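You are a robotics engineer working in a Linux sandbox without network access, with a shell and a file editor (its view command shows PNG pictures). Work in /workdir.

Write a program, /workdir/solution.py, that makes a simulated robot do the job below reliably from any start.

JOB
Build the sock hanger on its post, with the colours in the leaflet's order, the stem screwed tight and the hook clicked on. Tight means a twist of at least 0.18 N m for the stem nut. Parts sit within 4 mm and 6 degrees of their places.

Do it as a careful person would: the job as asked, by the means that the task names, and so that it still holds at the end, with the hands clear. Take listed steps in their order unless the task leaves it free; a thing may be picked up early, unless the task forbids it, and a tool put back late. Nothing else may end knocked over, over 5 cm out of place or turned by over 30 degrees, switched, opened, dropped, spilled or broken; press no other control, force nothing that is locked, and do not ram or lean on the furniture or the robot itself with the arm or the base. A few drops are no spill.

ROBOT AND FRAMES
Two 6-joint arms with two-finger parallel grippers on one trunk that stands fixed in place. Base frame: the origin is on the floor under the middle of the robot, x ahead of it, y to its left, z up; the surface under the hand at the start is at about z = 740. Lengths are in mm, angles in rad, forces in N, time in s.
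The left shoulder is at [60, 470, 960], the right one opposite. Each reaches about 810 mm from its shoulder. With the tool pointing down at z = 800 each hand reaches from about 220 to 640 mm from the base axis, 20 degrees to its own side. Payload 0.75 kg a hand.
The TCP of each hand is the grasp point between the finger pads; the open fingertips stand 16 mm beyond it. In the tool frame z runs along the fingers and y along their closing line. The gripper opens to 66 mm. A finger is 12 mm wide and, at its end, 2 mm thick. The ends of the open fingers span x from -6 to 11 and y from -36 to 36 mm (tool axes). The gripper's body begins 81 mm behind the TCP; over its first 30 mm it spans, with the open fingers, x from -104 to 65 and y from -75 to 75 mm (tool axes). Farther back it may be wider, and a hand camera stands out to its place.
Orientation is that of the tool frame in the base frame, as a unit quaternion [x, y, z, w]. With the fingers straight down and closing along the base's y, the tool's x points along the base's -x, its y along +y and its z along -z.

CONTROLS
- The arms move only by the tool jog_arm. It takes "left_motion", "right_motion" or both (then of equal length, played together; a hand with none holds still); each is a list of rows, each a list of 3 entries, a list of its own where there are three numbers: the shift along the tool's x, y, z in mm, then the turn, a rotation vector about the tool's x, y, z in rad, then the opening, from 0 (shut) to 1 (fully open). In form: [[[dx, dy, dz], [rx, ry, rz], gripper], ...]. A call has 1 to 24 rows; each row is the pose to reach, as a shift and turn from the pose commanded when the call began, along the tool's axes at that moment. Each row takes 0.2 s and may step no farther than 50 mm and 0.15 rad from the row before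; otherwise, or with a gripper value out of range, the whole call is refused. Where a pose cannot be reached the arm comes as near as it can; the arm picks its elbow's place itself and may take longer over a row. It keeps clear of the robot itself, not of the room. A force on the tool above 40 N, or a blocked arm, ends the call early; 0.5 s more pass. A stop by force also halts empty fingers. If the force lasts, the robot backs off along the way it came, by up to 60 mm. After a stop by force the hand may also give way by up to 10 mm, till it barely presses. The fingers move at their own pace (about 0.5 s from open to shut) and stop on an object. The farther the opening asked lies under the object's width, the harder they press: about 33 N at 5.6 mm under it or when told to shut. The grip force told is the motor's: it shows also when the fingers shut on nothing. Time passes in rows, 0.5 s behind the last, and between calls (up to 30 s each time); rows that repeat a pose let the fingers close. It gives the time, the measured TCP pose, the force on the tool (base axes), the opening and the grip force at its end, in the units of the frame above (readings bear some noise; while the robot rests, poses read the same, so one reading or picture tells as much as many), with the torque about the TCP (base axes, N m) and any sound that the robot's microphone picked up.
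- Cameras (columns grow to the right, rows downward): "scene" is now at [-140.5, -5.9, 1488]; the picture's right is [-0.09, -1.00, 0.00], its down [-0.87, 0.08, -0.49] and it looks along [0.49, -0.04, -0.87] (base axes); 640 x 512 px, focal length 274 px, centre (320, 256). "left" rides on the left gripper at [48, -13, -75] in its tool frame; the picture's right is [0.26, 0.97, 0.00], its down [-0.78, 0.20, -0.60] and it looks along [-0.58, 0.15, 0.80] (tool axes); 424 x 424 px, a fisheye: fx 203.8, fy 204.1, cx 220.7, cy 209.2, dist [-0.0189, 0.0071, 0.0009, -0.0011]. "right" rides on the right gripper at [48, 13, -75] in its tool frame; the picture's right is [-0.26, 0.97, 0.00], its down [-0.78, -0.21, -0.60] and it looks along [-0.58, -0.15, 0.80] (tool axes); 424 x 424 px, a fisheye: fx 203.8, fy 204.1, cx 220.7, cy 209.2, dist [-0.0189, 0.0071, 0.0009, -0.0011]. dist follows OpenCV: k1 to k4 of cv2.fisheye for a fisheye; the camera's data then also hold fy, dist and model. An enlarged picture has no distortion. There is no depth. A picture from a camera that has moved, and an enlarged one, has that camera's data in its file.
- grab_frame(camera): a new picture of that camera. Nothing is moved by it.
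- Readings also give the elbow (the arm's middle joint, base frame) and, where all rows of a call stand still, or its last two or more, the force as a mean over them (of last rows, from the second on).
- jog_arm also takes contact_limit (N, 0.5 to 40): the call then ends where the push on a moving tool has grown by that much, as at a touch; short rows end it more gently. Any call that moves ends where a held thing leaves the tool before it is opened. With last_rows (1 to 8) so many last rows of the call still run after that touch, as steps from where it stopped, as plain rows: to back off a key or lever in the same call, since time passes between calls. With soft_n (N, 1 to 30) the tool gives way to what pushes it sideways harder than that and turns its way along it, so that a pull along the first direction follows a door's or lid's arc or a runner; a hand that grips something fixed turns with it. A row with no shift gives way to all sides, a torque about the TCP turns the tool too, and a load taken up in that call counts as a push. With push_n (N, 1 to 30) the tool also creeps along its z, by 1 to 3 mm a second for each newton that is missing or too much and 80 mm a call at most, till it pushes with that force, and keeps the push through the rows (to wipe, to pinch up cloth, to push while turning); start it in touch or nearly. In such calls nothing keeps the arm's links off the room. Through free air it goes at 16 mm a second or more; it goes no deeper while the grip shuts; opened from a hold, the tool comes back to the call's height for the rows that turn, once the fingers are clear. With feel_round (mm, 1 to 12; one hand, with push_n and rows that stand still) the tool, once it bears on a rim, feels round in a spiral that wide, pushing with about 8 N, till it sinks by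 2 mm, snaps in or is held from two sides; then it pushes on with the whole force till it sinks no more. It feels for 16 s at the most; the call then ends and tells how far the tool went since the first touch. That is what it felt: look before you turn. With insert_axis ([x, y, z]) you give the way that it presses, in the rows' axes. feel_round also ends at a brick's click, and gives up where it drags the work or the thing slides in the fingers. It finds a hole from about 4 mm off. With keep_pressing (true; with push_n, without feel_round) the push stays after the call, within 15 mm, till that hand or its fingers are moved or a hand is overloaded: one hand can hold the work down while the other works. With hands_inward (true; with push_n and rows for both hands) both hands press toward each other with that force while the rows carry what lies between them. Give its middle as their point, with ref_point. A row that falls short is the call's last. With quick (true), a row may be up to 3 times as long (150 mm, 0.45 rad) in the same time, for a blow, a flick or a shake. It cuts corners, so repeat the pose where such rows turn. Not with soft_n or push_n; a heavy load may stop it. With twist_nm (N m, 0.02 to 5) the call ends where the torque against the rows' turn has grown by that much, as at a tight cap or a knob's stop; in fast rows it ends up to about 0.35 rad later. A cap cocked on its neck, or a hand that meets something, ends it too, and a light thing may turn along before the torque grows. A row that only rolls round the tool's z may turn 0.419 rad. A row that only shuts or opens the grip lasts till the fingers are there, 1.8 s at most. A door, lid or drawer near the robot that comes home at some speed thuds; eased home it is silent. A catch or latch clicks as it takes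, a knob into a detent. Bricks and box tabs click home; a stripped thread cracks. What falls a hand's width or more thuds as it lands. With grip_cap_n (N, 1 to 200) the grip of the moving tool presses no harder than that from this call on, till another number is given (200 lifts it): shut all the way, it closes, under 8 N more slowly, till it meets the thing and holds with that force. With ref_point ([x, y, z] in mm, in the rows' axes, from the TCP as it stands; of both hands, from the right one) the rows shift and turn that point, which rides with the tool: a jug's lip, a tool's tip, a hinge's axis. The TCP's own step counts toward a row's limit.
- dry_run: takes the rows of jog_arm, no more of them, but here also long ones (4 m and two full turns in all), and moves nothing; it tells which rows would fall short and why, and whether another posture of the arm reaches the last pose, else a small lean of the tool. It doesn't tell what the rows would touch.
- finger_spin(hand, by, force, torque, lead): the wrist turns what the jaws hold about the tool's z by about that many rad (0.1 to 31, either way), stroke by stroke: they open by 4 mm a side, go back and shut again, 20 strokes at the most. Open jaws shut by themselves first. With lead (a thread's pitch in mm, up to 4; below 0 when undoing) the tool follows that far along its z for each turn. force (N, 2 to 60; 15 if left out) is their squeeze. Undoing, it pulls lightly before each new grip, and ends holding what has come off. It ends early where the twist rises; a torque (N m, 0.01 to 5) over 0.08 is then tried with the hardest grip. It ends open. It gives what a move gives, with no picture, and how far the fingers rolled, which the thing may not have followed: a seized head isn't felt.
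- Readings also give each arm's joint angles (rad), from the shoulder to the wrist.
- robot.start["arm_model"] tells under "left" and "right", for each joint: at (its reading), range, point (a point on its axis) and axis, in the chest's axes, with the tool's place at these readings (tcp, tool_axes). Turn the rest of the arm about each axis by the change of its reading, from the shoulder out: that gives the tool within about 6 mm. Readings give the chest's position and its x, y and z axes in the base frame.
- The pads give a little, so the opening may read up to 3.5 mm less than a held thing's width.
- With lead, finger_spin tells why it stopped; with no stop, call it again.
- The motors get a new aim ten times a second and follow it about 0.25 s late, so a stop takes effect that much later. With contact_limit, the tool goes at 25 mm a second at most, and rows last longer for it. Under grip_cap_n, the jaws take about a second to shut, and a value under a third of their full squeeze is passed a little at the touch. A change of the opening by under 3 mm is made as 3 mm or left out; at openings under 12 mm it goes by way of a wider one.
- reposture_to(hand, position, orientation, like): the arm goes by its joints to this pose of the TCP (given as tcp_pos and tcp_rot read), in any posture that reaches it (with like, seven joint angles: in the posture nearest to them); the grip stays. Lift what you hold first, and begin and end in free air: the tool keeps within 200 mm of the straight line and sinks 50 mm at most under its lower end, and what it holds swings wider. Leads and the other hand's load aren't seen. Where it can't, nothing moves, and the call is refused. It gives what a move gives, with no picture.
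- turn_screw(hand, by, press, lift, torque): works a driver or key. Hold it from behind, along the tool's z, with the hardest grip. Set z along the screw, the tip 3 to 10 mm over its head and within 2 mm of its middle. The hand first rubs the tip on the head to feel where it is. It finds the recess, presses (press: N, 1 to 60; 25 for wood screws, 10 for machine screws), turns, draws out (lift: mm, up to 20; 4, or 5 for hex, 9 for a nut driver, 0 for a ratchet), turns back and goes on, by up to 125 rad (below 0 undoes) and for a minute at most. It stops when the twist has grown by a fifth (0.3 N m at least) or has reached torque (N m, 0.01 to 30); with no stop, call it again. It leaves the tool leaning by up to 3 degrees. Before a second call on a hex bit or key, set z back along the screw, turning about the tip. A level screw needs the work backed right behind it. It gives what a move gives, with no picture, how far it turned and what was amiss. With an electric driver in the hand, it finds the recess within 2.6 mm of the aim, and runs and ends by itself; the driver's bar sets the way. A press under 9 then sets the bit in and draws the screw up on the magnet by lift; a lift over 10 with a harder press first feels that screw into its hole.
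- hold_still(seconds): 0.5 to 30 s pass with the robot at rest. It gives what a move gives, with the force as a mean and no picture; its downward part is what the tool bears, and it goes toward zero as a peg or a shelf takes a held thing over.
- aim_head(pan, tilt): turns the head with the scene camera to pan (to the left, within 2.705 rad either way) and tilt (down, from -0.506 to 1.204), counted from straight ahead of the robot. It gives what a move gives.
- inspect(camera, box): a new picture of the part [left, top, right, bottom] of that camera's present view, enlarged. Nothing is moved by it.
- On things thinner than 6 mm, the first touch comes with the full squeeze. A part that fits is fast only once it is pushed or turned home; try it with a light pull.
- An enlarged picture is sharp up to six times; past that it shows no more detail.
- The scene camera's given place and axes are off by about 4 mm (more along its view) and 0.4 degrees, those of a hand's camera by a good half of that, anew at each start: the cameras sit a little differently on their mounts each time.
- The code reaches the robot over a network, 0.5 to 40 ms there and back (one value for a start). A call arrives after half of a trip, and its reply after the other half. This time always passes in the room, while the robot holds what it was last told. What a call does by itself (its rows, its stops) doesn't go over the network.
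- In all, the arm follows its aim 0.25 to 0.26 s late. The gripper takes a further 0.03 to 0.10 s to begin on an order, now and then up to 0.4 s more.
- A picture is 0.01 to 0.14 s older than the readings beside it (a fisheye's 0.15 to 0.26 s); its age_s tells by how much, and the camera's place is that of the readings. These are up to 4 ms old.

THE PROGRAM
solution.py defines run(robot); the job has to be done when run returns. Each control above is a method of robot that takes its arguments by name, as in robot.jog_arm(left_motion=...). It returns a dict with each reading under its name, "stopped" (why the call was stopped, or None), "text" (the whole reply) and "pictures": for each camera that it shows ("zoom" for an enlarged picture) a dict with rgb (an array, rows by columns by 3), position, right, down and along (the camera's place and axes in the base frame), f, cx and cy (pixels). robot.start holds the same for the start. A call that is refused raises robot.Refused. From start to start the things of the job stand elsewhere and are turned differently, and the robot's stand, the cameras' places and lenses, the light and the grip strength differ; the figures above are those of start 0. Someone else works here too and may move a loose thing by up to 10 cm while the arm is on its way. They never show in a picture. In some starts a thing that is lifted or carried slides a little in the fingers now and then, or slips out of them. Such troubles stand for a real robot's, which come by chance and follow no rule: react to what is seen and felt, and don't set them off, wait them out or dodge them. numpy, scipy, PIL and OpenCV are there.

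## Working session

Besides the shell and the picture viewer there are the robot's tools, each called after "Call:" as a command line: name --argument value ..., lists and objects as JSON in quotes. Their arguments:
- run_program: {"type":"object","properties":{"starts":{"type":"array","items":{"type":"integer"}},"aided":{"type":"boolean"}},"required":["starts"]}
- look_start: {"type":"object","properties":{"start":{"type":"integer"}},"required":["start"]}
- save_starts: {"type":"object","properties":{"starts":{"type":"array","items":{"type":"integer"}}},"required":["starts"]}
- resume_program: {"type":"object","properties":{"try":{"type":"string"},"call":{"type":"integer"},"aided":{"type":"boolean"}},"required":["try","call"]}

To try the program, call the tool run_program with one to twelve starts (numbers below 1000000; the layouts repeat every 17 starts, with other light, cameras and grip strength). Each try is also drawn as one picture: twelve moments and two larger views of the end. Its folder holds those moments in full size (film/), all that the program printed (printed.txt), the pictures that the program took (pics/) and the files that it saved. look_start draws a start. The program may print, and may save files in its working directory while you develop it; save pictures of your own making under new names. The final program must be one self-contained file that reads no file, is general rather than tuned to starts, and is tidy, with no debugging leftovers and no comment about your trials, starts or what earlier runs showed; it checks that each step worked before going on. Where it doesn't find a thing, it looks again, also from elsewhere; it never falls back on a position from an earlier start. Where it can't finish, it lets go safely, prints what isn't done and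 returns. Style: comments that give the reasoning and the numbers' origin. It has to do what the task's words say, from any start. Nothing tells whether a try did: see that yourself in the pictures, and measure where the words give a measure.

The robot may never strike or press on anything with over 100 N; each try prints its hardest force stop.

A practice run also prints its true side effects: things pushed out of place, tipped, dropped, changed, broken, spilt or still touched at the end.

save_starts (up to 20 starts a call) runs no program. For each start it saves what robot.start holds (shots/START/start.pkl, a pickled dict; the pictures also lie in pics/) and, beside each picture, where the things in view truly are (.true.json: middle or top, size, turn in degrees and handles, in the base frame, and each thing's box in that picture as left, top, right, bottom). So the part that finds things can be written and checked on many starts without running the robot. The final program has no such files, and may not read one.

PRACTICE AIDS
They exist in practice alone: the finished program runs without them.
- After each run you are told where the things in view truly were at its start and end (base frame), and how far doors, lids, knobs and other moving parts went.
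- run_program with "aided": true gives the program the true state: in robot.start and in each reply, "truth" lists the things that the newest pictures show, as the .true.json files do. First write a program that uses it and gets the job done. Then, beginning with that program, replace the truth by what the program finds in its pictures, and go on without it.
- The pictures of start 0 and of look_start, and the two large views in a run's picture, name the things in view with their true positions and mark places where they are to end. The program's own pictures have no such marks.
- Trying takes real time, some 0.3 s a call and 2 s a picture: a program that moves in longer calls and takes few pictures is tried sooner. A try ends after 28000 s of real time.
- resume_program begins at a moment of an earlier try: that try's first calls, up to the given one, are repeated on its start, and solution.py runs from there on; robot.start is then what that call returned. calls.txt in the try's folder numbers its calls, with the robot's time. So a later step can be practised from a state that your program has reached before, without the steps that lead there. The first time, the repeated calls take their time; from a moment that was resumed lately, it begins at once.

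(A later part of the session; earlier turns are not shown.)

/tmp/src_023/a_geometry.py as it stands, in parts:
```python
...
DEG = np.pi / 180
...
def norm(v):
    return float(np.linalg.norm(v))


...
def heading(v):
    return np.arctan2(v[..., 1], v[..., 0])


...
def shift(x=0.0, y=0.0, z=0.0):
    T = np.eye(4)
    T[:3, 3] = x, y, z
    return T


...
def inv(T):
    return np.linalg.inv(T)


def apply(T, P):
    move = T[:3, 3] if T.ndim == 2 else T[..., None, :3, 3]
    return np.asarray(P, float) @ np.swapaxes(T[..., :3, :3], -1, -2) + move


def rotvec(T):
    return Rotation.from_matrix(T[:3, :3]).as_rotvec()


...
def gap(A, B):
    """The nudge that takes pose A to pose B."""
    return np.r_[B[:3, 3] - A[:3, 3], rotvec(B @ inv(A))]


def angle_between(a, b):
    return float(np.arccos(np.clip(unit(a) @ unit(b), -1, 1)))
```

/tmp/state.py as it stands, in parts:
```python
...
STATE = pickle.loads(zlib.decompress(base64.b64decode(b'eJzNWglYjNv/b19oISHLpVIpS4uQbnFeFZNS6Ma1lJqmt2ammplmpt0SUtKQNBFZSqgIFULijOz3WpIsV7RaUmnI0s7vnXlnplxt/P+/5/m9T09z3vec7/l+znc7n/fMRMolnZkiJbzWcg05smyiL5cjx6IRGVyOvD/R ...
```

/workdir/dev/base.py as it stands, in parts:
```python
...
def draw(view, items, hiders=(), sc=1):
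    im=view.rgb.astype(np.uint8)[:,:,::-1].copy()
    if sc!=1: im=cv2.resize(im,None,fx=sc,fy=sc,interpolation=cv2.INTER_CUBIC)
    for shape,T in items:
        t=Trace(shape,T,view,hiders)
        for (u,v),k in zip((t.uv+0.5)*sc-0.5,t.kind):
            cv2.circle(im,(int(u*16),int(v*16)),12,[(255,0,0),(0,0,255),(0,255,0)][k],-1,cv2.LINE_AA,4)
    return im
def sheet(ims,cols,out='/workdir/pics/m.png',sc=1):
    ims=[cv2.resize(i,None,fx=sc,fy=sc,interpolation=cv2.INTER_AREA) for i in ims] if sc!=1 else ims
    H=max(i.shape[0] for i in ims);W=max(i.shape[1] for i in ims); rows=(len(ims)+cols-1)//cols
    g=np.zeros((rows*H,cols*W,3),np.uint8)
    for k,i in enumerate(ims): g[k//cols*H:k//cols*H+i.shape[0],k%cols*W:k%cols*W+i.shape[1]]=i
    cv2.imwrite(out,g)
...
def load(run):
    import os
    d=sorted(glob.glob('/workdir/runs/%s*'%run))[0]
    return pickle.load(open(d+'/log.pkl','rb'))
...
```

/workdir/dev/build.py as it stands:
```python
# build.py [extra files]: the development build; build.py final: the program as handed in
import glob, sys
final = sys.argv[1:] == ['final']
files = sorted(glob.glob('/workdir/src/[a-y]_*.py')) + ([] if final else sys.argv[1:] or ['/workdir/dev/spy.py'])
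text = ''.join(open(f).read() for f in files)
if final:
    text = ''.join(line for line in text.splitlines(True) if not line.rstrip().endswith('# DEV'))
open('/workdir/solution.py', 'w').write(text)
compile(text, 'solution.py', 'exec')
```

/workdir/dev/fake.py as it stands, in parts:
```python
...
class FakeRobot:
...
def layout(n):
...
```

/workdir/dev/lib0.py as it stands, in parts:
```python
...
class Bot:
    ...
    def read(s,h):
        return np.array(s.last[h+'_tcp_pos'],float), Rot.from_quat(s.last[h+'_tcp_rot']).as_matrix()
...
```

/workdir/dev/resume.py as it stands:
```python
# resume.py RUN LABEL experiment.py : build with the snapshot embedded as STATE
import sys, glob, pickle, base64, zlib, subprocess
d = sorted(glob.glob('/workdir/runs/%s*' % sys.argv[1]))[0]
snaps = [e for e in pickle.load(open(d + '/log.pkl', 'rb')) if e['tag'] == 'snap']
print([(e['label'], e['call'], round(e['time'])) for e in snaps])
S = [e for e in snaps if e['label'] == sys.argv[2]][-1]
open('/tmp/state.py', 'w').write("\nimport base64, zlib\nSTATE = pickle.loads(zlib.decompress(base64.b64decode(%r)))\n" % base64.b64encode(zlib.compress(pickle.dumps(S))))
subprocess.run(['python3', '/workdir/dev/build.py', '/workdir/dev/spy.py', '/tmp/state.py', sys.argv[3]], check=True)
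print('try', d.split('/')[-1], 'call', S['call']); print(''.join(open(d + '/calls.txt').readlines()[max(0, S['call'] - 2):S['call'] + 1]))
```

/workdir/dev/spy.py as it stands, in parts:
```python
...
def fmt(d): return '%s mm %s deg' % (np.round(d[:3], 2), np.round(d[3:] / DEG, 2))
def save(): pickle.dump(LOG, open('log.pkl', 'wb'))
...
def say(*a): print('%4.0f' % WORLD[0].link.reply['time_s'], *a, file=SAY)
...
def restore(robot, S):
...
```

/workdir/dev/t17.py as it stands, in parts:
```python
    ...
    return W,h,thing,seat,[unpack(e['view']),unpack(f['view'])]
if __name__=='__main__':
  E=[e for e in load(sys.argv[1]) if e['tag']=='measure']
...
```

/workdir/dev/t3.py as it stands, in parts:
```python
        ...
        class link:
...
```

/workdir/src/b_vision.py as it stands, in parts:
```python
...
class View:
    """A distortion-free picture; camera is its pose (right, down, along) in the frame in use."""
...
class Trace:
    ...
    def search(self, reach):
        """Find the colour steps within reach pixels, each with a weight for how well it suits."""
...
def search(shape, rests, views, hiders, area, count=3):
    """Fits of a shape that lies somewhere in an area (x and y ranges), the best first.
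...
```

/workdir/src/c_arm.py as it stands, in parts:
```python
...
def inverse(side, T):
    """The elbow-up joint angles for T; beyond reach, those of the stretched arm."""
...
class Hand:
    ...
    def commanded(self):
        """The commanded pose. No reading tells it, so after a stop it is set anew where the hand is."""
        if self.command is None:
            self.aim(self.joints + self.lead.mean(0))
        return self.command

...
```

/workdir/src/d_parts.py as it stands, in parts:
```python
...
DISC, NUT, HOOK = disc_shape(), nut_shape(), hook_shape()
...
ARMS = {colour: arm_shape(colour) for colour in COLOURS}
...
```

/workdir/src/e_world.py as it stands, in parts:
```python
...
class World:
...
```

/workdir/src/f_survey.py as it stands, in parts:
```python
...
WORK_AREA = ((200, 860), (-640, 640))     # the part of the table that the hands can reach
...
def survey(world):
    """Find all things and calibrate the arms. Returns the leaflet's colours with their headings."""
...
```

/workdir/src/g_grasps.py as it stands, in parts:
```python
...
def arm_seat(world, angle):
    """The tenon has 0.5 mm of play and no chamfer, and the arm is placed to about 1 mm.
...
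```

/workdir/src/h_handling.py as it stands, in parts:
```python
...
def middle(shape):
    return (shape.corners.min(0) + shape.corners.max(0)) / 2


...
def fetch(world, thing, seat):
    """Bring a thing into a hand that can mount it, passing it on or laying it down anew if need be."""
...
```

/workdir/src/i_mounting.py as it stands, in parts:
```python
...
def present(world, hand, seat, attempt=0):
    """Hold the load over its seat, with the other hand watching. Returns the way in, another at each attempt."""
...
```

```bash
cd /workdir; cat dev/e13.py; cat > dev/e14.py <<'E'


def run(robot):
    W = restore(robot, STATE)
    send = Hand.send
    def spy(h, poses, **o):
        for start in range(0, len(poses), 24):
            chunk = poses[start:start + 24]
            r = send(h, chunk, **o)
            d = gap(chunk[-1], h.reading)
            say('send', h.name, len(chunk), chunk[-1][:3, 3], fmt(d), h.joints, inverse(h.side, chunk[-1]))
            if norm(d[:3]) > 35 or norm(d[3:]) > 0.15:
                say(h.link.reply['text']); say({k: v for k, v in h.link.reply.items() if k not in ('pictures', 'text')})
                for T in chunk: say('   ', T[:3, 3], inverse(h.side, T))
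                raise KeyboardInterrupt
        return r
    Hand.send = spy
    try:
        arm = [a for a in W.arms if a.shape is ARMS['blue'] and not a.mounted][0]
        done = [a for a in W.arms if a.mounted][0]
        seat = arm_seat(W, heading(done.T[:3, 0]) - heading(W.hub.T[:3, 0]) + np.pi)
        hand = fetch(W, arm, seat)
        present(W, hand, seat)
    except KeyboardInterrupt:
        pass
    save()
E
python3 - <<'E'
import pickle
L=pickle.load(open('/workdir/runs/024_start214/log.pkl','rb')); print([(e['label'],e['call']) for e in L if e['tag']=='snap'])
E
sed -i 's/S = \[e for e in snaps if e\[.label.\] == sys.argv\[2\]\]\[-1\]/S = [e for e in snaps if e["label"] == sys.argv[2]][int(sys.argv[4]) if len(sys.argv) > 4 else -1]/' dev/resume.py; python3 dev/resume.py 024_start214 'blue peg arm done' dev/e14.py 0
```

```text
def state(hand, seat, tag):
    P = inv(seat.T) @ hand.at @ hand.load.held
    lag = (inverse(hand.side, hand.command) - hand.joints) * 1000 if hand.command is not None else np.zeros(6)
    note('state', q=hand.joints, lag=lag, F=hand.told('force'), M=hand.told('wrist_torque'), side=hand.side)
    say('  ', tag, P[:3, 3], 'tilt', P[:2, 2] / DEG, 'lag', lag.round().astype(int), 'F', np.array(hand.told('force')), 'M', np.array(hand.told('wrist_torque')), 'w', hand.width, hand.link.reply['stopped'] or '')

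def ramp(hand, seat, top=31):
    q, z = hand.joints, hand.at[2, 3]
    for force in range(3, top, 3):
        stopped = hand.bear(q, -force * EZ, seat.T[:3, 3]); state(hand, seat, 'push %d' % force)
        if stopped or hand.at[2, 3] < z - 6: break
    hand.play((hand.joints + hand.lead.mean(0))[None]); state(hand, seat, 'slack')

def run(robot):
    W = restore(robot, STATE); nut, hook = W.nut, W.hook
    hand = W.holder(hook) if hasattr(W, 'holder') else W.hands[1]
    seat = peg_seat(W.hub.T, 84.4, 98.4, [nut, W.disc, W.hub])
    try:
        say('lean', angle_between(hand.at[:3, 2], -EZ) / DEG, hook.held)
        T0 = hand.at
        ramp(hand, seat)
        if hand.width > 14:
            measure(W, hand, hook, seat); state(hand, seat, 'measured')
        hand.grip(30, 3)
        hand.follow(hand.line(T0 @ shift(z=-10), 6)); hand.follow(hand.line(shift(z=2) @ T0 @ shift(z=9), 6)); hand.grip(0, 3)
        state(hand, seat, 'deep')
        ramp(hand, seat)
        hand.grip(30, 3); hand.load = None
        hand.follow(hand.line(hand.at @ shift(z=-50), 10))
        say('done')
    except Trouble as e:
        say('TROUBLE', e)
    finally:
        save()
[('surveyed', 33), ('blue peg arm done', 113), ('trouble', 139), ('blue peg arm done', 196), ('green peg arm done', 265), ('green peg arm done', 326), ('yellow peg arm done', 390), ('yellow peg arm done', 431), ('pink peg arm done', 468), ('pink peg arm done', 515), ('disc done', 559), ('stem nut done', 772), ('hook done', 827)]
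[('surveyed', 33, 58), ('blue peg arm done', 113, 190), ('trouble', 139, 236), ('blue peg arm done', 196, 315), ('green peg arm done', 265, 412), ('green peg arm done', 326, 502), ('yellow peg arm done', 390, 592), ('yellow peg arm done', 431, 656), ('pink peg arm done', 468, 721), ('pink peg arm done', 515, 787), ('disc done', 559, 853), ('stem nut done', 772, 1181), ('hook done', 827, 1246)]
try 024_start214 call 113
112 189.6 s inspect
113 189.6 s inspect
114 196.3 s jog_arm
```

Call:
resume_program --try "024_start214" --call 113

```text
start 214: the program ran to its end; ended at 226 s after 16 calls; force stops 0; side effects: sd arm0 is still touched; picture: runs/025_start214/film.png
truly, at the start (base frame, mm): blue peg arm middle [425.0, 284.0, 785.0], turned 6.0 degrees; green peg arm middle [351.0, -315.0, 785.0], turned -2.0 degrees; yellow peg arm middle [416.0, 371.0, 785.0], turned 6.0 degrees; pink peg arm middle [348.0, -403.0, 785.0], turned -2.0 degrees; blue peg arm middle [353.0, -271.0, 785.0], turned -2.0 degrees; green peg arm middle [421.0, 328.0, 785.0], turned 6.0 degrees; yellow peg arm middle [350.0, -359.0, 785.0], turned -2.0 degrees; pink peg arm middle [429.0, 240.0, 785.0], turned 6.0 degrees; locking disc middle [539.0, 67.0, 749.0], turned 26.0 degrees; stem nut middle [534.0, -447.0, 754.0], turned 63.0 degrees; swivel hook middle [290.0, -162.0, 747.0], turned 129.0 degrees; eight-sided hub middle [430.0, 0.0, 831.0], turned -90.0 degrees; arm rack middle [397.0, 303.0, 774.0], turned -84.0 degrees; arm rack middle [325.0, -336.0, 774.0], turned -92.0 degrees
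truly, at the end (base frame, mm): blue peg arm middle [432.0, 102.0, 853.0], turned 89.0 degrees; green peg arm middle [352.0, -313.0, 785.0], turned -3.0 degrees; yellow peg arm middle [416.0, 372.0, 785.0], turned 5.0 degrees; pink peg arm middle [347.0, -401.0, 785.0], turned -3.0 degrees; blue peg arm middle [429.0, -96.0, 799.0], turned -91.0 degrees; green peg arm middle [420.0, 328.0, 785.0], turned 5.0 degrees; yellow peg arm middle [349.0, -357.0, 785.0], turned -3.0 degrees; pink peg arm middle [428.0, 240.0, 785.0], turned 5.0 degrees; locking disc middle [592.0, 468.0, 749.0], turned 66.0 degrees; stem nut middle [534.0, -447.0, 754.0], turned 63.0 degrees; swivel hook middle [358.0, -563.0, 747.0], turned -106.0 degrees; eight-sided hub middle [430.0, 0.0, 831.0], turned -91.0 degrees; arm rack middle [396.0, 304.0, 774.0], turned -85.0 degrees; leaflet middle [749.0, 114.0, 873.0], turned -94.0 degrees; peg board middle [515.0, -310.0, 751.0], turned -90.0 degrees; arm rack middle [325.0, -334.0, 774.0], turned -93.0 degrees
```

```bash
cd /workdir; cut -c1-1500 runs/025_start214/say.txt
```

```text
 191 plan blue peg arm left [3,9/-5t] 1.5 
 197 send left 24 [356.81 180.13 912.51] [ -1.11   0.37 -12.11] mm [ 1.43  0.85 -0.66] deg [ 0.95  0.37  1.66 -0.4   1.27 -0.25] [ 0.95  0.34  1.66 -0.4   1.27 -0.24]
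 200 send left 14 [365.44 215.15 933.45] [-1.74  0.75 -7.35] mm [ 0.61  0.66 -0.17] deg [0.68 0.26 1.68 0.04 1.29 0.84] [0.68 0.25 1.68 0.04 1.29 0.84]
 201 send left 4 [378.8  273.28 885.87] [ 0.2   3.62 -6.67] mm [0.57 0.88 0.12] deg [0.53 0.27 1.85 0.03 1.13 0.69] [0.54 0.25 1.85 0.03 1.13 0.7 ]
 201 sight blue peg arm 2 0.79 [-1.92 -0.28  3.01] mm [0.03 0.05 0.37] deg
 203 send left 4 [372.21 272.5  858.88] [-2.21  1.4  -7.78] mm [0.67 0.98 0.09] deg [0.55 0.31 1.9  0.03 1.04 0.7 ] [0.55 0.29 1.9  0.03 1.04 0.7 ]
 205 send left 6 [368.54 272.29 834.28] [-3.14  3.71 -6.58] mm [0.69 0.94 0.15] deg [0.55 0.34 1.94 0.04 0.96 0.7 ] [0.55 0.33 1.94 0.04 0.96 0.7 ]
 208 send left 3 [369.21 271.64 830.43] [-4.51  3.66 -4.33] mm [0.49 1.08 0.02] deg [0.55 0.35 1.94 0.04 0.97 0.7 ] [0.55 0.34 1.93 0.04 0.96 0.7 ]
 208 close left width 10.8 [-1.03 -1.42 -1.09] mm [ 0.06 -0.3   0.2 ] deg
 210 send left 7 [367.52 273.65 865.14] [-4.52  2.95 -7.84] mm [ 0.82  1.21 -0.21] deg [0.55 0.28 1.92 0.03 1.06 0.7 ] [0.55 0.26 1.91 0.04 1.06 0.71]
 210 way 4 [0.81 1.01 1.01 1.08 1.28 1.28 1.61]
 214 send right 18 [ 330.2  -478.55 1007.85] [-1.9  -1.85 -3.85] mm [-0.15  0.8  -0.05] deg [-0.07 -0.28  2.05  0.04  1.37 -0.08] [-0.06 -0.28  2.05  0.04  1.37 -0.08]
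 218 send left 17 [426.37  22.17 888.11] [ -3.77   2.93 -12.41] mm [ 1.19  1.03 -0.07] deg [ 0.98  0.86  0.85 -0.28  1.4   2.63] [ 0.98  0.85  0.83 -0.29  1.4   2.63]
 218 watch 0 15
 224 send right 24 [ 325.37  -27.16 1149.85] [-1.87 -0.94 -7.85] mm [-1.2   1.01  0.12] deg [ 1.4   0.42  1.11 -1.16  1.57  1.38] [ 1.4   0.42  1.09 -1.18  1.56  1.39]
 226 send right 11 [283.3   11.79 949.17] [ -2.9    0.51 147.23] mm [-1.65  1.46  1.06] deg [ 1.51  0.49  1.21 -1.26  1.51  1.65] [ 1.51  0.67  1.43 -1.33  1.41  2.07]
 226 time_s: 225.9
left_tcp_pos: [423.1, 25.0, 876.2]
left_tcp_rot: [0.713, -0.687, 0.048, -0.132]
left_force: [-5.5, 7.7, -1.0]
left_wrist_torque: [-0.1, -0.11, -0.04]
left_grip_width: 10.8
left_grasp_force: 32.9
left_joint angles: [0.983, 0.866, 0.0, 0.843, -0.284, 1.4, 2.634]
left_elbow: [208.2, 247.9, 1109.0]
right_tcp_pos: [280.4, 12.3, 1096.4]
right_tcp_rot: [-0.001, 0.809, -0.024, 0.588]
right_force: [-0.9, 2.2, 4.4]
right_wrist_torque: [-0.1, 0.06, -0.29]
right_grip_width: 20.9
right_grasp_force: 0.0
right_joint angles: [1.508, 0.487, 0.0, 1.213, -1.262, 1.51, 1.646]
right_elbow: [72.0, -277.1, 1196.9]
right hand out of reach, approached as far as the arm can: row 5 (row 5: the arm would meet the other arm; short by 40.0 mm and 0.0 rad)
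right joints allow a turn about the tool's z of: [0.0, -0.175]
chest position: [-0.0, 0.0, 960.0]
chest axes: [[1.0, 0.0, 0.0], [0.0, 1.0, 0.0], [0.0, 0.0, 1.0]]
head pan, tilt: [-0.14, 0.969]
 226 {'stopped': None, 'time_s': 225.9, 'left_tcp_pos': [423.1, 25.0, 876.2], 'left_tcp_rot': [0.713, -0.687, 0.048, -0.132], 'left_force': [-5.5, 7.7, -1.0], 'left_wrist_torque': [-0.1, -0.11, -0.04], 'left_grip_width': 10.8, 'left_grasp_force': 32.9, 'left_joint angles': [0.983, 0.866, 0.0, 0.843, -0.284, 1.4, 2.634], 'left_elbow': [208.2, 247.9, 1109.0], 'right_tcp_pos': [280.4, 12.3, 1096.4], 'right_tcp_rot': [-0.001, 0.809, -0.024, 0.588], 'right_force': [-0.9, 2.2, 4.4], 'right_wrist_torque': [-0.1, 0.06, -0.29], 'right_grip_width': 20.9, 'right_grasp_force': 0.0, 'right_joint angles': [1.508, 0.487, 0.0, 1.213, -1.262, 1.51, 1.646], 'right_elbow': [72.0, -277.1, 1196.9], 'right hand out of reach, approached as far as the arm can': 'row 5 (row 5: the arm would meet the other arm; short by 40.0 mm and 0.0 rad)', "right joints allow a turn about the tool's z of": [0.0, -0.175], 'chest position': [-0.0, 0.0, 960.0], 'chest axes': [[1.0, 0.0, 0.0], [0.0, 1.0, 0.0], [0.0, 0.0, 1.0]], 'head pan, tilt': [-0.14, 0.969]}
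 226     [ 296.94    0.84 1152.44] [ 1.47  0.46  1.07 -1.24  1.55  1.47]
 226     [ 281.41   14.16 1153.71] [ 1.51  0.47  1.05 -1.27  1.55  1.5 ]
 226     [ 282.04   13.03 1126.13] [ 1.51  0.48  1.14 -1.27  1.53  1.58]
 226     [ 282.68   11.9  1098.56] [ 1.51  0.49  1.22 -1.28  1.51  1.66]
 226     [ 282.79   11.34 1058.98] [ 1.51  0.52  1.3  -1.29  1.48  1.77]
 226     [ 282.89   10.97 1029.33] [ 1.51  0.55  1.36 -1.3   1.46  1.85]
 226     [282.99  10.64 999.69] [ 1.51  0.59  1.39 -1.31  1.44  1.93]
 226     [283.1   10.36 970.06] [ 1.51  0.63  1.42 -1.32  1.43  2.  ]
 226     [283.21  10.12 940.43] [ 1.51  0.68  1.44 -1.33  1.41  2.07]
 226     [283.21  10.12 940.43] [ 1.51  0.68  1.44 -1.33  1.41  2.07]
 226     [283.3   11.79 949.17] [ 1.51  0.67  1.43 -1.33  1.41  2.07]
```

```bash
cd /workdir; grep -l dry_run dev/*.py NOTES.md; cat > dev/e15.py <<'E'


def run(robot):
    W = restore(robot, dict(STATE, call=129))
    L, R = W.hands
    for h in W.hands: h.command = None
    def dry(h, poses, **more):
        rows = [[S[:3, 3].tolist(), rotvec(S).tolist(), 0.3] for S in inv(h.commanded()) @ poses]
        import time; t = time.time()
        r = robot.dry_run(**{h.name + '_motion': rows})
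        say(time.time() - t, {k: v for k, v in r.items() if k not in ('pictures',)})
    T = R.commanded(); say(T, L.reading)
    dry(R, np.array([shift(z=20 * k) @ T for k in range(1, 4)]))
    dry(R, np.array([shift(z=-20 * k) @ T for k in range(1, 10)]))
    dry(R, np.array([shift(z=-180) @ T]))
    dry(R, np.array([shift(x=-30) @ T, shift(x=-30, z=-180) @ T]))
    dry(R, np.array([shift(x=-60) @ T, shift(x=-60, z=-180) @ T]))
    for z in (0, -50, -100, -150, -200):
        dry(R, np.array([shift(x=-80) @ T, shift(x=-80, z=z) @ T] + [shift(x=-80 + 5 * k, z=z) @ T for k in range(1, 23)]))
    save()
E
python3 dev/resume.py 024_start214 'blue peg arm done' dev/e15.py 0 | tail -1; tail -3 runs/025_start214/calls.txt
```

```text
127 218.3 s jog_arm
128 224.4 s jog_arm
129 225.9 s jog_arm
```

Call:
resume_program --try "025_start214" --call 129

```text
start 214: the program ran to its end; ended at 228 s after 12 calls; force stops 0; side effects: sd arm0 is still touched; picture: runs/026_start214/film.png
truly, at the start (base frame, mm): blue peg arm middle [425.0, 284.0, 785.0], turned 6.0 degrees; green peg arm middle [351.0, -315.0, 785.0], turned -2.0 degrees; yellow peg arm middle [416.0, 371.0, 785.0], turned 6.0 degrees; pink peg arm middle [348.0, -403.0, 785.0], turned -2.0 degrees; blue peg arm middle [353.0, -271.0, 785.0], turned -2.0 degrees; green peg arm middle [421.0, 328.0, 785.0], turned 6.0 degrees; yellow peg arm middle [350.0, -359.0, 785.0], turned -2.0 degrees; pink peg arm middle [429.0, 240.0, 785.0], turned 6.0 degrees; locking disc middle [539.0, 67.0, 749.0], turned 26.0 degrees; stem nut middle [534.0, -447.0, 754.0], turned 63.0 degrees; swivel hook middle [290.0, -162.0, 747.0], turned 129.0 degrees; eight-sided hub middle [430.0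, 0.0, 831.0], turned -90.0 degrees; arm rack middle [397.0, 303.0, 774.0], turned -84.0 degrees; arm rack middle [325.0, -336.0, 774.0], turned -92.0 degrees
truly, at the end (base frame, mm): blue peg arm middle [432.0, 102.0, 853.0], turned 89.0 degrees; green peg arm middle [352.0, -313.0, 785.0], turned -3.0 degrees; yellow peg arm middle [416.0, 372.0, 785.0], turned 5.0 degrees; pink peg arm middle [347.0, -401.0, 785.0], turned -3.0 degrees; blue peg arm middle [429.0, -96.0, 799.0], turned -91.0 degrees; green peg arm middle [420.0, 328.0, 785.0], turned 5.0 degrees; yellow peg arm middle [349.0, -357.0, 785.0], turned -3.0 degrees; pink peg arm middle [428.0, 240.0, 785.0], turned 5.0 degrees; locking disc middle [592.0, 468.0, 749.0], turned 66.0 degrees; stem nut middle [534.0, -447.0, 754.0], turned 63.0 degrees; eight-sided hub middle [430.0, 0.0, 831.0], turned -91.0 degrees; arm rack middle [396.0, 304.0, 774.0], turned -85.0 degrees; leaflet middle [749.0, 114.0, 873.0], turned -94.0 degrees; peg board middle [515.0, -310.0, 751.0], turned -90.0 degrees; arm rack middle [325.0, -334.0, 774.0], turned -93.0 degrees
```

```bash
cd /workdir; cut -c1-1300 runs/026_start214/say.txt; cat runs/026_start214/printed.txt | tail
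```

```text
 228 [[  -0.31    0.03    0.95  280.09]
 [  -0.01    1.     -0.03   10.63]
 [  -0.95   -0.01   -0.31 1107.8 ]
 [   0.      0.      0.      1.  ]] [[  0.05  -0.97   0.25 423.1 ]
 [ -0.99  -0.02   0.12  25.  ]
 [ -0.11  -0.26  -0.96 876.2 ]
 [  0.     0.     0.     1.  ]]
 228 0.0831003189086914 {'stopped': None, 'text': 'every row is in reach', 'every row is in reach': ''}
 228 0.08497238159179688 {'stopped': None, 'text': 'every row is in reach', 'every row is in reach': ''}
 228 0.08518576622009277 {'stopped': None, 'text': 'every row is in reach', 'every row is in reach': ''}
 228 0.0875246524810791 {'stopped': None, 'text': 'every row is in reach', 'every row is in reach': ''}
 228 0.08392763137817383 {'stopped': None, 'text': 'every row is in reach', 'every row is in reach': ''}
 228 0.12912535667419434 {'stopped': None, 'text': 'right hand would fall short: row 20, 21, 22, 23, 24 (row 20: the arm would meet the other arm; short by 5.0 mm and 0.0 rad; no clear posture reaches the last pose from here)', 'right hand would fall short': 'row 20, 21, 22, 23, 24 (row 20: the arm would meet the other arm; short by 5.0 mm and 0.0 rad; no clear posture reaches the last pose from here)'}
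 228 0.12679433822631836 {'stopped': None, 'text': 'right hand would fall short: row 22, 23, 24 (row 22: the arm would meet the other arm; short by 4.0 mm and 0.0 rad; no clear posture reaches the last pose from here)', 'right hand would fall short': 'row 22, 23, 24 (row 22: the arm would meet the other arm; short by 4.0 mm and 0.0 rad; no clear posture reaches the last pose from here)'}
 228 0.09508419036865234 {'stopped': None, 'text': 'every row is in reach', 'every row is in reach': ''}
 228 0.0938572883605957 {'stopped': None, 'text': 'every row is in reach', 'every row is in reach': ''}
 228 0.09212660789489746 {'stopped': None, 'text': 'every row is in reach', 'every row is in reach': ''}
```

```bash
cd /workdir; cat dev/t13.py dev/t21.py; grep -l worlds.pkl dev/*.py; cat runs/024_start218/pics/006_zoom.json; ls runs | tr '\n' ' '
```

```text
import runpy, pickle, os, sys, numpy as np
os.chdir('/tmp'); G=runpy.run_path('/workdir/solution.py')
class R:
    class Refused(Exception): pass
    start=pickle.load(open('/workdir/shots/3/start.pkl','rb'))
    def inspect(s,camera,box): return {'pictures':{'zoom':s.start['pictures'][camera]}}
    def hold_still(s,**k): return s.start
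W=G['World'](G['Counted'](R())); G['WORLD'].append(W)
v=W.hands[1].look(np.array([400,0,800.])); G['note']('x',view=G['pack'](v)); W.hands[0].load=W.nut; W.hands[0].grasp=W.nut.grasps[0]; G['snap'](W,'a',way=np.eye(4)); G['say']('hi')
S=pickle.load(open('log.pkl','rb'))[-1]; W2=G['restore'](R(),S); print(S['call'],W2.hands[0].load.name,len(pickle.dumps(S)))
exec(open('/workdir/dev/t17.py').read().split("if __name__")[0])
_adj=adjust
def adjust(b,*a,**k):
    r=_adj(b,*a,**k)
    if len(b)>1: print('     cand',fmt(r[0][2]),r[1][0],r[2][0])
    return r
def say(*a): pass
for run,i in eval(sys.argv[1]):
    E=[e for e in load('023_start%d'%run) if e['tag']=='measure']
    W,h,thing,seat,views=setup(E[i],E[i+1]); print(run,i,'z0 %.1f'%(E[i]['part'][2,3]-seat.T[2,3]),'elev',np.degrees(np.arcsin(unit(views[1].camera[:3,3]-seat.T[:3,3]-14*EZ)[2])))
    fit_to_seat(W,h,thing,seat,views,E[i]['part'])
    v=views[1]; T=shift(z=0.45-(E[i]['part'][2,3]-seat.T[2,3]))@E[i]['part']
    P=apply(T,[[35,y,z] for y,z in [(-6,-3),(-6,3),(-6,11),(-3,14),(0,14),(3,14),(6,11),(6,3),(6,-3),(14,14),(-14,14)]]); uv=v.project(P)[None]
    print(sample(v.rgb,uv)[0].round().astype(int).tolist(), sample(v.likeness('yellow'),uv)[0])
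dev/fake.py
dev/t7.py
{"position": [-134.1, -1.6, 1494.7], "right": [-0.0232, -0.9997, 0.0], "down": [-0.8187, 0.019, -0.5739], "along": [0.5738, -0.0133, -0.8189], "f": 939.2, "cx": -69.8, "cy": 357.8, "age_s": 0.1}002_start0 003_start0 004_start0 005_start0 006_start0 007_start0 008_start0 009_start0 010_start0 011_start0 012_start1 012_start2 012_start3 012_start4 012_start5 012_start6 012_start7 012_start8 012_start9 013_start0 013_start10 013_start11 013_start12 013_start13 013_start14 013_start15 013_start16 014_start0 014_start3 014_start5 014_start9 016_start0 016_start3 016_start5 016_start9 017_start1 017_start10 017_start3 017_start9 018_start1 018_start10 018_start3 018_start9 019_start1 020_start1 021_start1 022_start1 023_start104 023_start105 023_start109 023_start111 024_start204 024_start205 024_start208 024_start209 024_start212 024_start214 024_start215 024_start216 024_start217 024_start218 024_start219 024_start220 025_start214 026_start214 
```

```bash
cd /workdir; cat dev/t7.py; for d in runs/012_start1 runs/013_start10 runs/017_start10 runs/018_start10 runs/023_start104; do echo $d; head -12 $d/calls.txt | tr '\n' ';'; echo; ls $d/pics | head -24 | grep png | tr '\n' ' '; echo; done; python3 -c "
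import json;print(json.dumps(json.load(open('/workdir/shots/14/pics/000_scene.true.json')))[:900])"
```

```text
exec(open('/workdir/dev/fake.py').read())
# offline survey from logged pictures; stores the worlds in dev/worlds.pkl
import os
OUT=pickle.load(open('/workdir/dev/worlds.pkl','rb')) if os.path.exists('/workdir/dev/worlds.pkl') else {}
def calibrate(world,hub): return hub
for n in eval(sys.argv[1]):
    L=load(('012' if 1<=n<=9 else '013')+'_start%d'%n+('' )) if n!=1 else pickle.load(open('/workdir/runs/012_start1/log.pkl','rb'))
    V=[unpack(e['view']) for e in L]; t=time.time()
    R=FakeRobot(n); W=World(R); R.grab_frame=lambda camera:{'pictures':{'scene':dict(rgb=V[0].rgb,f=V[0].f,cx=V[0].centre[0]+.5,cy=V[0].centre[1]+.5,right=V[0].camera[:3,0],down=V[0].camera[:3,1],along=V[0].camera[:3,2],position=V[0].camera[:3,3])}}
    head_views=lambda w:V[1:4]; overviews=lambda w:iter(()); W.look=lambda *a:V[4]
    for h in W.hands: h.fix=shift(0,0,2000)
    try: survey(W)
    except Trouble as e: print(n,'TROUBLE',e); continue
    ref=layout(n); off=ref.hub.T[:3,3]-W.hub.T[:3,3]; out=''
    for th in W.things[1:]:
        if th.T is None: out+=' NO '+th.name; continue
        th.T=shift(*off)@th.T
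        if th.name in('rack','post','leaflet'): continue
        mid=(th.shape.corners.min(0)+th.shape.corners.max(0))/2*([1,1,1] if th.shape is not HOOK else [0,0,1])
        d=min([norm(apply(u.T,mid)-apply(th.T,mid)) for u in ref.things if u.shape is th.shape and u.T is not None]+[999])
        out+=' %s %.0f'%(th.name[:4],d)
    print(n,off,out,'%.0fs'%(time.time()-t)); OUT[n]=[(th.name,th.T) for th in W.things]
    pickle.dump(OUT,open('/workdir/dev/worlds.pkl','wb'))
runs/012_start1
1 0.8 s reposture_to;2 3.9 s jog_arm;3 4.6 s reposture_to;4 7.9 s jog_arm;5 7.9 s grab_frame;6 7.9 s inspect;7 8.0 s inspect;8 8.0 s inspect;9 8.0 s inspect;
000_left.png 000_right.png 000_scene.png 006_scene.png 007_zoom.png 008_zoom.png 009_zoom.png 010_zoom.png 
runs/013_start10
1 0.8 s reposture_to;2 4.1 s jog_arm;3 4.9 s reposture_to;4 8.2 s jog_arm;5 8.2 s grab_frame;6 8.3 s inspect;7 8.3 s inspect;8 8.4 s inspect;9 8.7 s inspect;
000_left.png 000_right.png 000_scene.png 006_scene.png 007_zoom.png 008_zoom.png 009_zoom.png 010_zoom.png 
runs/017_start10
1 0.8 s reposture_to;2 4.1 s jog_arm;3 4.9 s reposture_to;4 8.2 s jog_arm;5 8.3 s inspect;6 8.3 s inspect;7 8.4 s inspect;8 8.8 s grab_frame;9 8.9 s inspect;10 16.8 s inspect;11 20.6 s jog_arm;12 20.6 s inspect;
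000_left.png 000_right.png 000_scene.png 006_zoom.png 007_zoom.png 008_zoom.png 009_scene.png 010_zoom.png 011_zoom.png 014_zoom.png 017_zoom.png 019_zoom.png 
runs/018_start10
1 0.8 s reposture_to;2 4.1 s jog_arm;3 4.9 s reposture_to;4 8.2 s jog_arm;5 8.3 s inspect;6 8.3 s inspect;7 8.4 s inspect;8 8.8 s grab_frame;9 8.9 s inspect;10 16.1 s inspect;11 19.9 s jog_arm;12 19.9 s inspect;
000_left.png 000_right.png 000_scene.png 006_zoom.png 007_zoom.png 008_zoom.png 009_scene.png 010_zoom.png 011_zoom.png 014_zoom.png 017_zoom.png 019_zoom.png 
runs/023_start104
1 0.8 s reposture_to;2 4.5 s jog_arm;3 5.2 s reposture_to;4 8.1 s jog_arm;5 8.1 s inspect;6 8.1 s inspect;7 8.1 s inspect;8 8.4 s grab_frame;9 8.5 s inspect;10 15.2 s inspect;11 19.8 s jog_arm;12 19.8 s inspect;
000_left.png 000_right.png 000_scene.png 006_zoom.png 007_zoom.png 008_zoom.png 009_scene.png 010_zoom.png 011_zoom.png 014_zoom.png 017_zoom.png 019_zoom.png 
{"time_s": 0.0, "things": [{"name": "blue peg arm", "centre": [472.0, 195.0, 785.0], "size": [144.0, 12.0, 71.0], "yaw": -6.0, "tilt": 2, "foot_top_z": [747.0, 823.0], "box": [244, 214, 258, 247]}, {"name": "green peg arm", "centre": [470.0, -251.0, 785.0], "size": [144.0, 12.0, 71.0], "yaw": -1.0, "tilt": 2, "foot_top_z": [747.0, 823.0], "box": [371, 211, 384, 239]}, {"name": "yellow peg arm", "centre": [481.0, 283.0, 785.0], "size": [144.0, 12.0, 71.0], "yaw": -6.0, "tilt": 2, "foot_top_z": [747.0, 823.0], "box": [217, 213, 235, 247]}, {"name": "pink peg arm", "centre": [469.0, -339.0, 785.0], "size": [144.0, 12.0, 71.0], "yaw": -1.0, "tilt": 2, "foot_top_z": [747.0, 823.0], "box": [394, 206, 411, 238]}, {"name": "blue peg arm", "centre": [471.0, -207.0, 785.0], "size": [144.0, 12.0, 71.0], "yaw": -1.0, "tilt": 2, "foot_top_z": [747.0, 823.0], "box":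 [360, 207, 371, 240]}, {"name": "gr
```

```bash
cd /workdir; cp -r src /tmp/src_024; cat > dev/s1.py <<'E'
exec(open('/workdir/dev/fake.py').read())
# offline survey from the pictures of earlier tries, against the true layouts
import os, re
def picture(path):
    d=json.load(open(path[:-3]+'json')); d['rgb']=cv2.imread(path)[:,:,::-1]; return d
def calibrate(world,hub): return hub
def pictures(d):
    z=sorted(glob.glob(d+'/pics/*_zoom.png'))[:4]; s=sorted(glob.glob(d+'/pics/*_scene.png'))[1]
    return picture(s),[View(picture(p)) for p in z]
def run_survey(d):
    global head_views, overviews
    n=int(d.split('start')[1])%17; whole,V=pictures(d)
    R=FakeRobot(n); W=World(R); R.grab_frame=lambda camera:{'pictures':{'scene':whole}}
    head_views=lambda w:V[:3]; overviews=lambda w:iter(()); W.look=lambda *a:V[3]
    for h in W.hands: h.fix=shift(0,0,2000)
    W.views=V; W.n=n
    try: W.colours=survey(W)
    except Trouble as e: print(d,'TROUBLE',e)
    return W
def report(d,W):
    ref=layout(W.n); off=ref.hub.T[:3,3]-W.hub.T[:3,3]; out=''; used=[]
    for th in W.things[1:]:
        if th.T is None: out+=' NO '+th.name; continue
        T=shift(*off[:2])@th.T
        if th.name in('rack','post','leaflet','hub'): continue
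        mid=middle(th.shape)*([1,1,1] if th.shape is not HOOK else [0,0,1])
        c=[u for u in ref.things if u.shape is th.shape and u.T is not None and u not in used]
        if not c: out+=' %s ?'%th.name[:2]; continue
        u=min(c,key=lambda u:norm(apply(u.T,mid)-apply(T,mid))); used.append(u); e=norm(apply(u.T,mid)-apply(T,mid))
        a=angle_between(u.T[:3,0],T[:3,0])/DEG if th in W.arms else angle_between(u.T[:3,2],T[:3,2])/DEG
        out+=' %s %.0f/%.0f%s'%(th.name[:2],e,a,'!!' if e>9 or a>12 else '')
    print(d[14:],W.n,off.round(0),out,flush=True)
DIRS=sorted(d for p in ('012','013','023','024') for d in glob.glob('/workdir/runs/%s_*'%p))+sorted(d for d in glob.glob('/workdir/runs/0[2-9]*') if d[14:17]>'026' and os.path.exists(d+'/pics/009_scene.png'))
if __name__=='__main__':
    for d in eval('DIRS'+sys.argv[1]): report(d,run_survey(d))
E
export OMP_NUM_THREADS=1 OPENBLAS_NUM_THREADS=1; (python3 dev/s1.py '[0::2]' > /tmp/a.txt 2>&1 &  python3 dev/s1.py '[1::2]' > /tmp/b.txt 2>&1; wait); cat /tmp/a.txt /tmp/b.txt | sort
```

```text
/workdir/runs/024_start218 TROUBLE the hook is not in sight
/workdir/runs/024_start220 TROUBLE the green peg arm is not in sight
012_start1 1 [ 9. -3.  1.]  bl 4/3 gr 4/3 ye 5/4 pi 5/4 bl 3/2 gr 4/2 ye 4/2 pi 2/2 di 3/1 st 3/2 ho 3/2 bo ?
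012_start2 2 [ 7. -7.  0.]  bl 1/2 gr 2/2 ye 1/1 pi 3/2 bl 1/2 gr 2/1 ye 2/2 pi 1/2 di 2/1 st 2/0 ho 2/2 bo 2/0
012_start3 3 [ 3. -0. -0.]  bl 2/1 gr 2/1 ye 2/0 pi 2/0 bl 1/0 gr 2/0 ye 2/0 pi 1/0 di 2/0 st 5/0 ho 4/1 bo 3/0
012_start4 4 [ 7. -2.  0.]  bl 2/1 gr 3/1 ye 3/1 pi 3/1 bl 2/1 gr 3/1 ye 3/1 pi 3/2 di 1/1 st 4/1 ho 5/3 bo 4/0
012_start5 5 [-0. -0. -1.]  bl 5/0 gr 5/0 ye 7/0 pi 5/0 bl 2/1 gr 3/1 ye 2/1 pi 3/1 di 5/1 st 3/1 ho 1/1 bo ?
012_start6 6 [ 1. -6.  1.]  bl 3/2 gr 4/2 ye 4/2 pi 3/1 bl 5/1 gr 6/1 ye 7/2 pi 8/2 di 2/1 st 3/2 ho 3/2 bo ?
012_start7 7 [2. 0. 0.]  bl 4/1 gr 3/1 ye 3/1 pi 4/1 bl 3/1 gr 4/1 ye 5/2 pi 4/1 di 2/1 st 2/1 ho 12/6!! bo ?
012_start8 8 [ 5.  1. -0.]  bl 1/1 gr 1/1 ye 1/2 pi 1/2 bl 2/1 gr 1/1 ye 2/1 pi 0/1 di 3/1 st 1/1 ho 3/2 bo 0/0
012_start9 9 [-7. -5. -1.]  bl 2/1 gr 3/1 ye 4/0 pi 2/0 bl 3/0 gr 4/0 ye 3/0 pi 4/0 di 2/0 st 7/2 ho 7/0 bo ?
013_start0 0 [8. 1. 0.]  bl 1/1 gr 1/2 ye 2/2 pi 3/1 bl 2/1 gr 2/1 ye 3/1 pi 1/1 di 1/1 st 2/0 ho 2/1 bo 2/1
013_start10 10 [ 2. -4.  0.]  bl 1/1 gr 2/1 ye 1/1 pi 2/1 bl 1/1 gr 2/1 ye 1/1 pi 3/1 di 2/1 st 3/1 ho 2/2 bo 3/0
013_start11 11 [4. 4. 1.]  bl 3/1 gr 4/2 ye 4/1 pi 2/1 bl 4/2 gr 5/2 ye 5/2 pi 6/2 di 4/1 st 6/1 ho 7/6 bo 2/1
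013_start12 12 [ 6.  2. -1.]  bl 1/1 gr 2/1 ye 2/1 pi 2/0 bl 1/1 gr 2/1 ye 2/1 pi 2/1 di 3/0 st 1/1 ho 2/1 bo 5/2
013_start13 13 [ 4.  1. -0.]  bl 1/1 gr 1/1 ye 1/1 pi 1/1 bl 1/0 gr 1/1 ye 1/1 pi 1/1 di 3/1 st 1/0 ho 3/1 bo ?
013_start14 14 [-0.  3. -1.]  bl 2/1 gr 3/0 ye 3/0 pi 4/1 bl 3/0 gr 3/1 ye 4/0 pi 2/0 di 1/1 st 3/1 ho 11/4!! bo ?
013_start15 15 [-4.  3.  0.]  bl 2/1 gr 3/1 ye 3/1 pi 3/1 bl 2/1 gr 3/1 ye 2/1 pi 1/1 di 2/1 st 2/90!! ho 5/1 bo 4/1
013_start16 16 [ 0. -1.  0.]  bl 1/1 gr 1/1 ye 2/2 pi 3/1 bl 3/1 gr 3/1 ye 3/1 pi 2/1 di 2/1 st 1/1 ho 3/2 bo ?
023_start104 2 [13.  6.  0.]  bl 2/2 gr 2/2 ye 2/2 pi 2/2 bl 2/2 gr 1/2 ye 2/2 pi 1/2 di 2/1 st 2/1 ho 2/3 bo 2/0
023_start105 3 [-3. -2. -1.]  bl 4/0 gr 4/0 ye 4/0 pi 3/0 bl 1/0 gr 2/0 ye 2/0 pi 4/0 di 1/1 st 4/1 ho 3/1 bo 3/0
023_start109 7 [7. 4. 0.]  bl 4/1 gr 4/1 ye 4/2 pi 4/2 bl 3/2 gr 4/2 ye 4/1 pi 3/1 di 3/1 st 2/1 ho 8/7 bo ?
023_start111 9 [-2. -3.  0.]  bl 3/1 gr 3/1 ye 3/1 pi 3/1 bl 3/1 gr 4/1 ye 5/1 pi 3/1 di 1/0 st 6/2 ho 3/2 bo ?
024_start204 0 [-1.  2. -0.]  bl 1/1 gr 1/1 ye 1/2 pi 1/1 bl 1/1 gr 1/1 ye 1/1 pi 2/1 di 2/1 st 1/0 ho 3/1 bo 2/1
024_start205 1 [ 6. -5.  0.]  bl 5/2 gr 4/2 ye 5/2 pi 6/2 bl 3/2 gr 3/2 ye 4/2 pi 2/2 di 2/0 st 3/1 ho 4/1 bo ?
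024_start208 4 [-8.  7.  0.]  bl 2/1 gr 3/1 ye 2/1 pi 2/1 bl 1/1 gr 2/1 ye 2/1 pi 2/1 di 3/1 st 3/0 ho 4/3 bo 3/1
024_start209 5 [ 4.  6. -0.]  bl 1/1 gr 1/1 ye 1/1 pi 1/1 bl 1/1 gr 1/1 ye 2/1 pi 1/1 di 2/1 st 4/1 ho 2/1 bo ?
024_start212 8 [5. 6. 1.]  bl 4/2 gr 4/2 ye 4/2 pi 3/2 bl 4/2 gr 4/2 ye 4/2 pi 4/2 di 3/1 st 1/1 ho 4/2 bo 3/1
024_start214 10 [ 6. -2.  0.]  bl 2/1 gr 3/1 ye 2/1 pi 3/1 bl 3/1 gr 4/1 ye 3/1 pi 4/2 di 0/1 st 3/1 ho 3/3 bo 3/1
024_start215 11 [ 0. -9. -1.]  bl 3/1 gr 3/1 ye 4/2 pi 2/1 bl 1/1 gr 1/1 ye 1/1 pi 0/1 di 5/1 st 1/1 ho 9/7 bo 2/0
024_start216 12 [-5.  0. -0.]  bl 2/1 gr 3/1 ye 4/1 pi 2/1 bl 2/1 gr 2/2 ye 3/1 pi 3/1 di 4/0 st 1/1 ho 2/2 bo 1/1
024_start217 13 [-11.  -2.  -1.]  bl 10/7!! gr 1/0 ye 3/1 pi 2/1 bl 1/0 gr 3/1 ye 3/0 pi 2/0 di 7/1 st 3/1 ho 6/1 NO rack bo ?
024_start218 14 [-2. -0. -0.]  bl 0/1 gr 1/1 ye 2/1 pi 1/0 bl 2/1 gr 2/1 ye 2/1 pi 2/1 di 2/1 st 2/0 NO hook NO board
024_start219 15 [ 5. -7. -0.]  bl 1/0 gr 4/0 ye 1/1 pi 2/1 bl 3/0 gr 1/1 ye 5/1 pi 3/0 di 5/0 st 1/90!! ho 1/1 bo 0/1
024_start220 16 [ 1.  3. -0.]  bl 2/1 gr 2/1 ye 2/1 pi 4/0 bl 3/1 NO green peg arm NO yellow peg arm NO pink peg arm NO disc NO stem nut NO hook NO rack NO rack NO rack NO board
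```

```bash
cd /workdir; cat > /tmp/t.py <<'E'
exec(open('/workdir/dev/s1.py').read().split("if __name__")[0])
ims=[]
for d,name,k in (('/workdir/runs/024_start218','hook',0),('/workdir/runs/024_start220','green peg arm',0),('/workdir/runs/024_start217','blue peg arm',2)):
    W=run_survey(d); th=[t for t in W.things if t.name==name][-1 if k==0 else 0]
    hiders=[(o.shape,o.T) for o in W.things[1:] if o is not th and o.T is not None and (o.shape is th.shape or th.shape not in ARMS.values() or not o.racked)]
    fits=search(th.shape,th.rests,W.views[:3],hiders,WORK_AREA)
    for f in fits: print(name,'%.2f'%f.score,f.points,f.T[:3,3],heading(f.T[:3,0])/DEG)
    ims.append(draw(W.views[k],[(th.shape,f.T) for f in fits[:2]],hiders,1.3))
sheet(ims,2)
E
OMP_NUM_THREADS=1 python3 /tmp/t.py
```

```text
/workdir/runs/024_start218 TROUBLE the hook is not in sight
hook 0.25 325 [697.72 643.72 750.06] 113.44169246104707
hook 0.24 305 [590.41 598.47 749.53] 115.62869623796111
hook 0.15 250 [301.86 600.84 749.08] 82.95144609812756
hook 0.14 341 [337.81 598.74 750.17] -104.51331420985953
hook 0.10 328 [232.98 626.94 749.18] -99.84599072806276
hook 0.09 336 [235.15 623.1  750.03] 83.77724102105516
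/workdir/runs/024_start220 TROUBLE the green peg arm is not in sight
green peg arm 0.49 112 [ 352.85 -359.55  809.64] -35.88564230465517
green peg arm 0.46 249 [ 400.63 -394.38  809.17] -35.5957362500627
green peg arm 0.35 236 [ 313.52 -332.03  809.51] -35.632430181097476
blue peg arm 0.78 207 [404.01 195.62 816.94] 22.23906128397427
blue peg arm 0.65 213 [392.23 190.92 810.19] 22.315766992498396
blue peg arm 0.52 210 [436.97 208.86 808.88] 22.314931304685217
```

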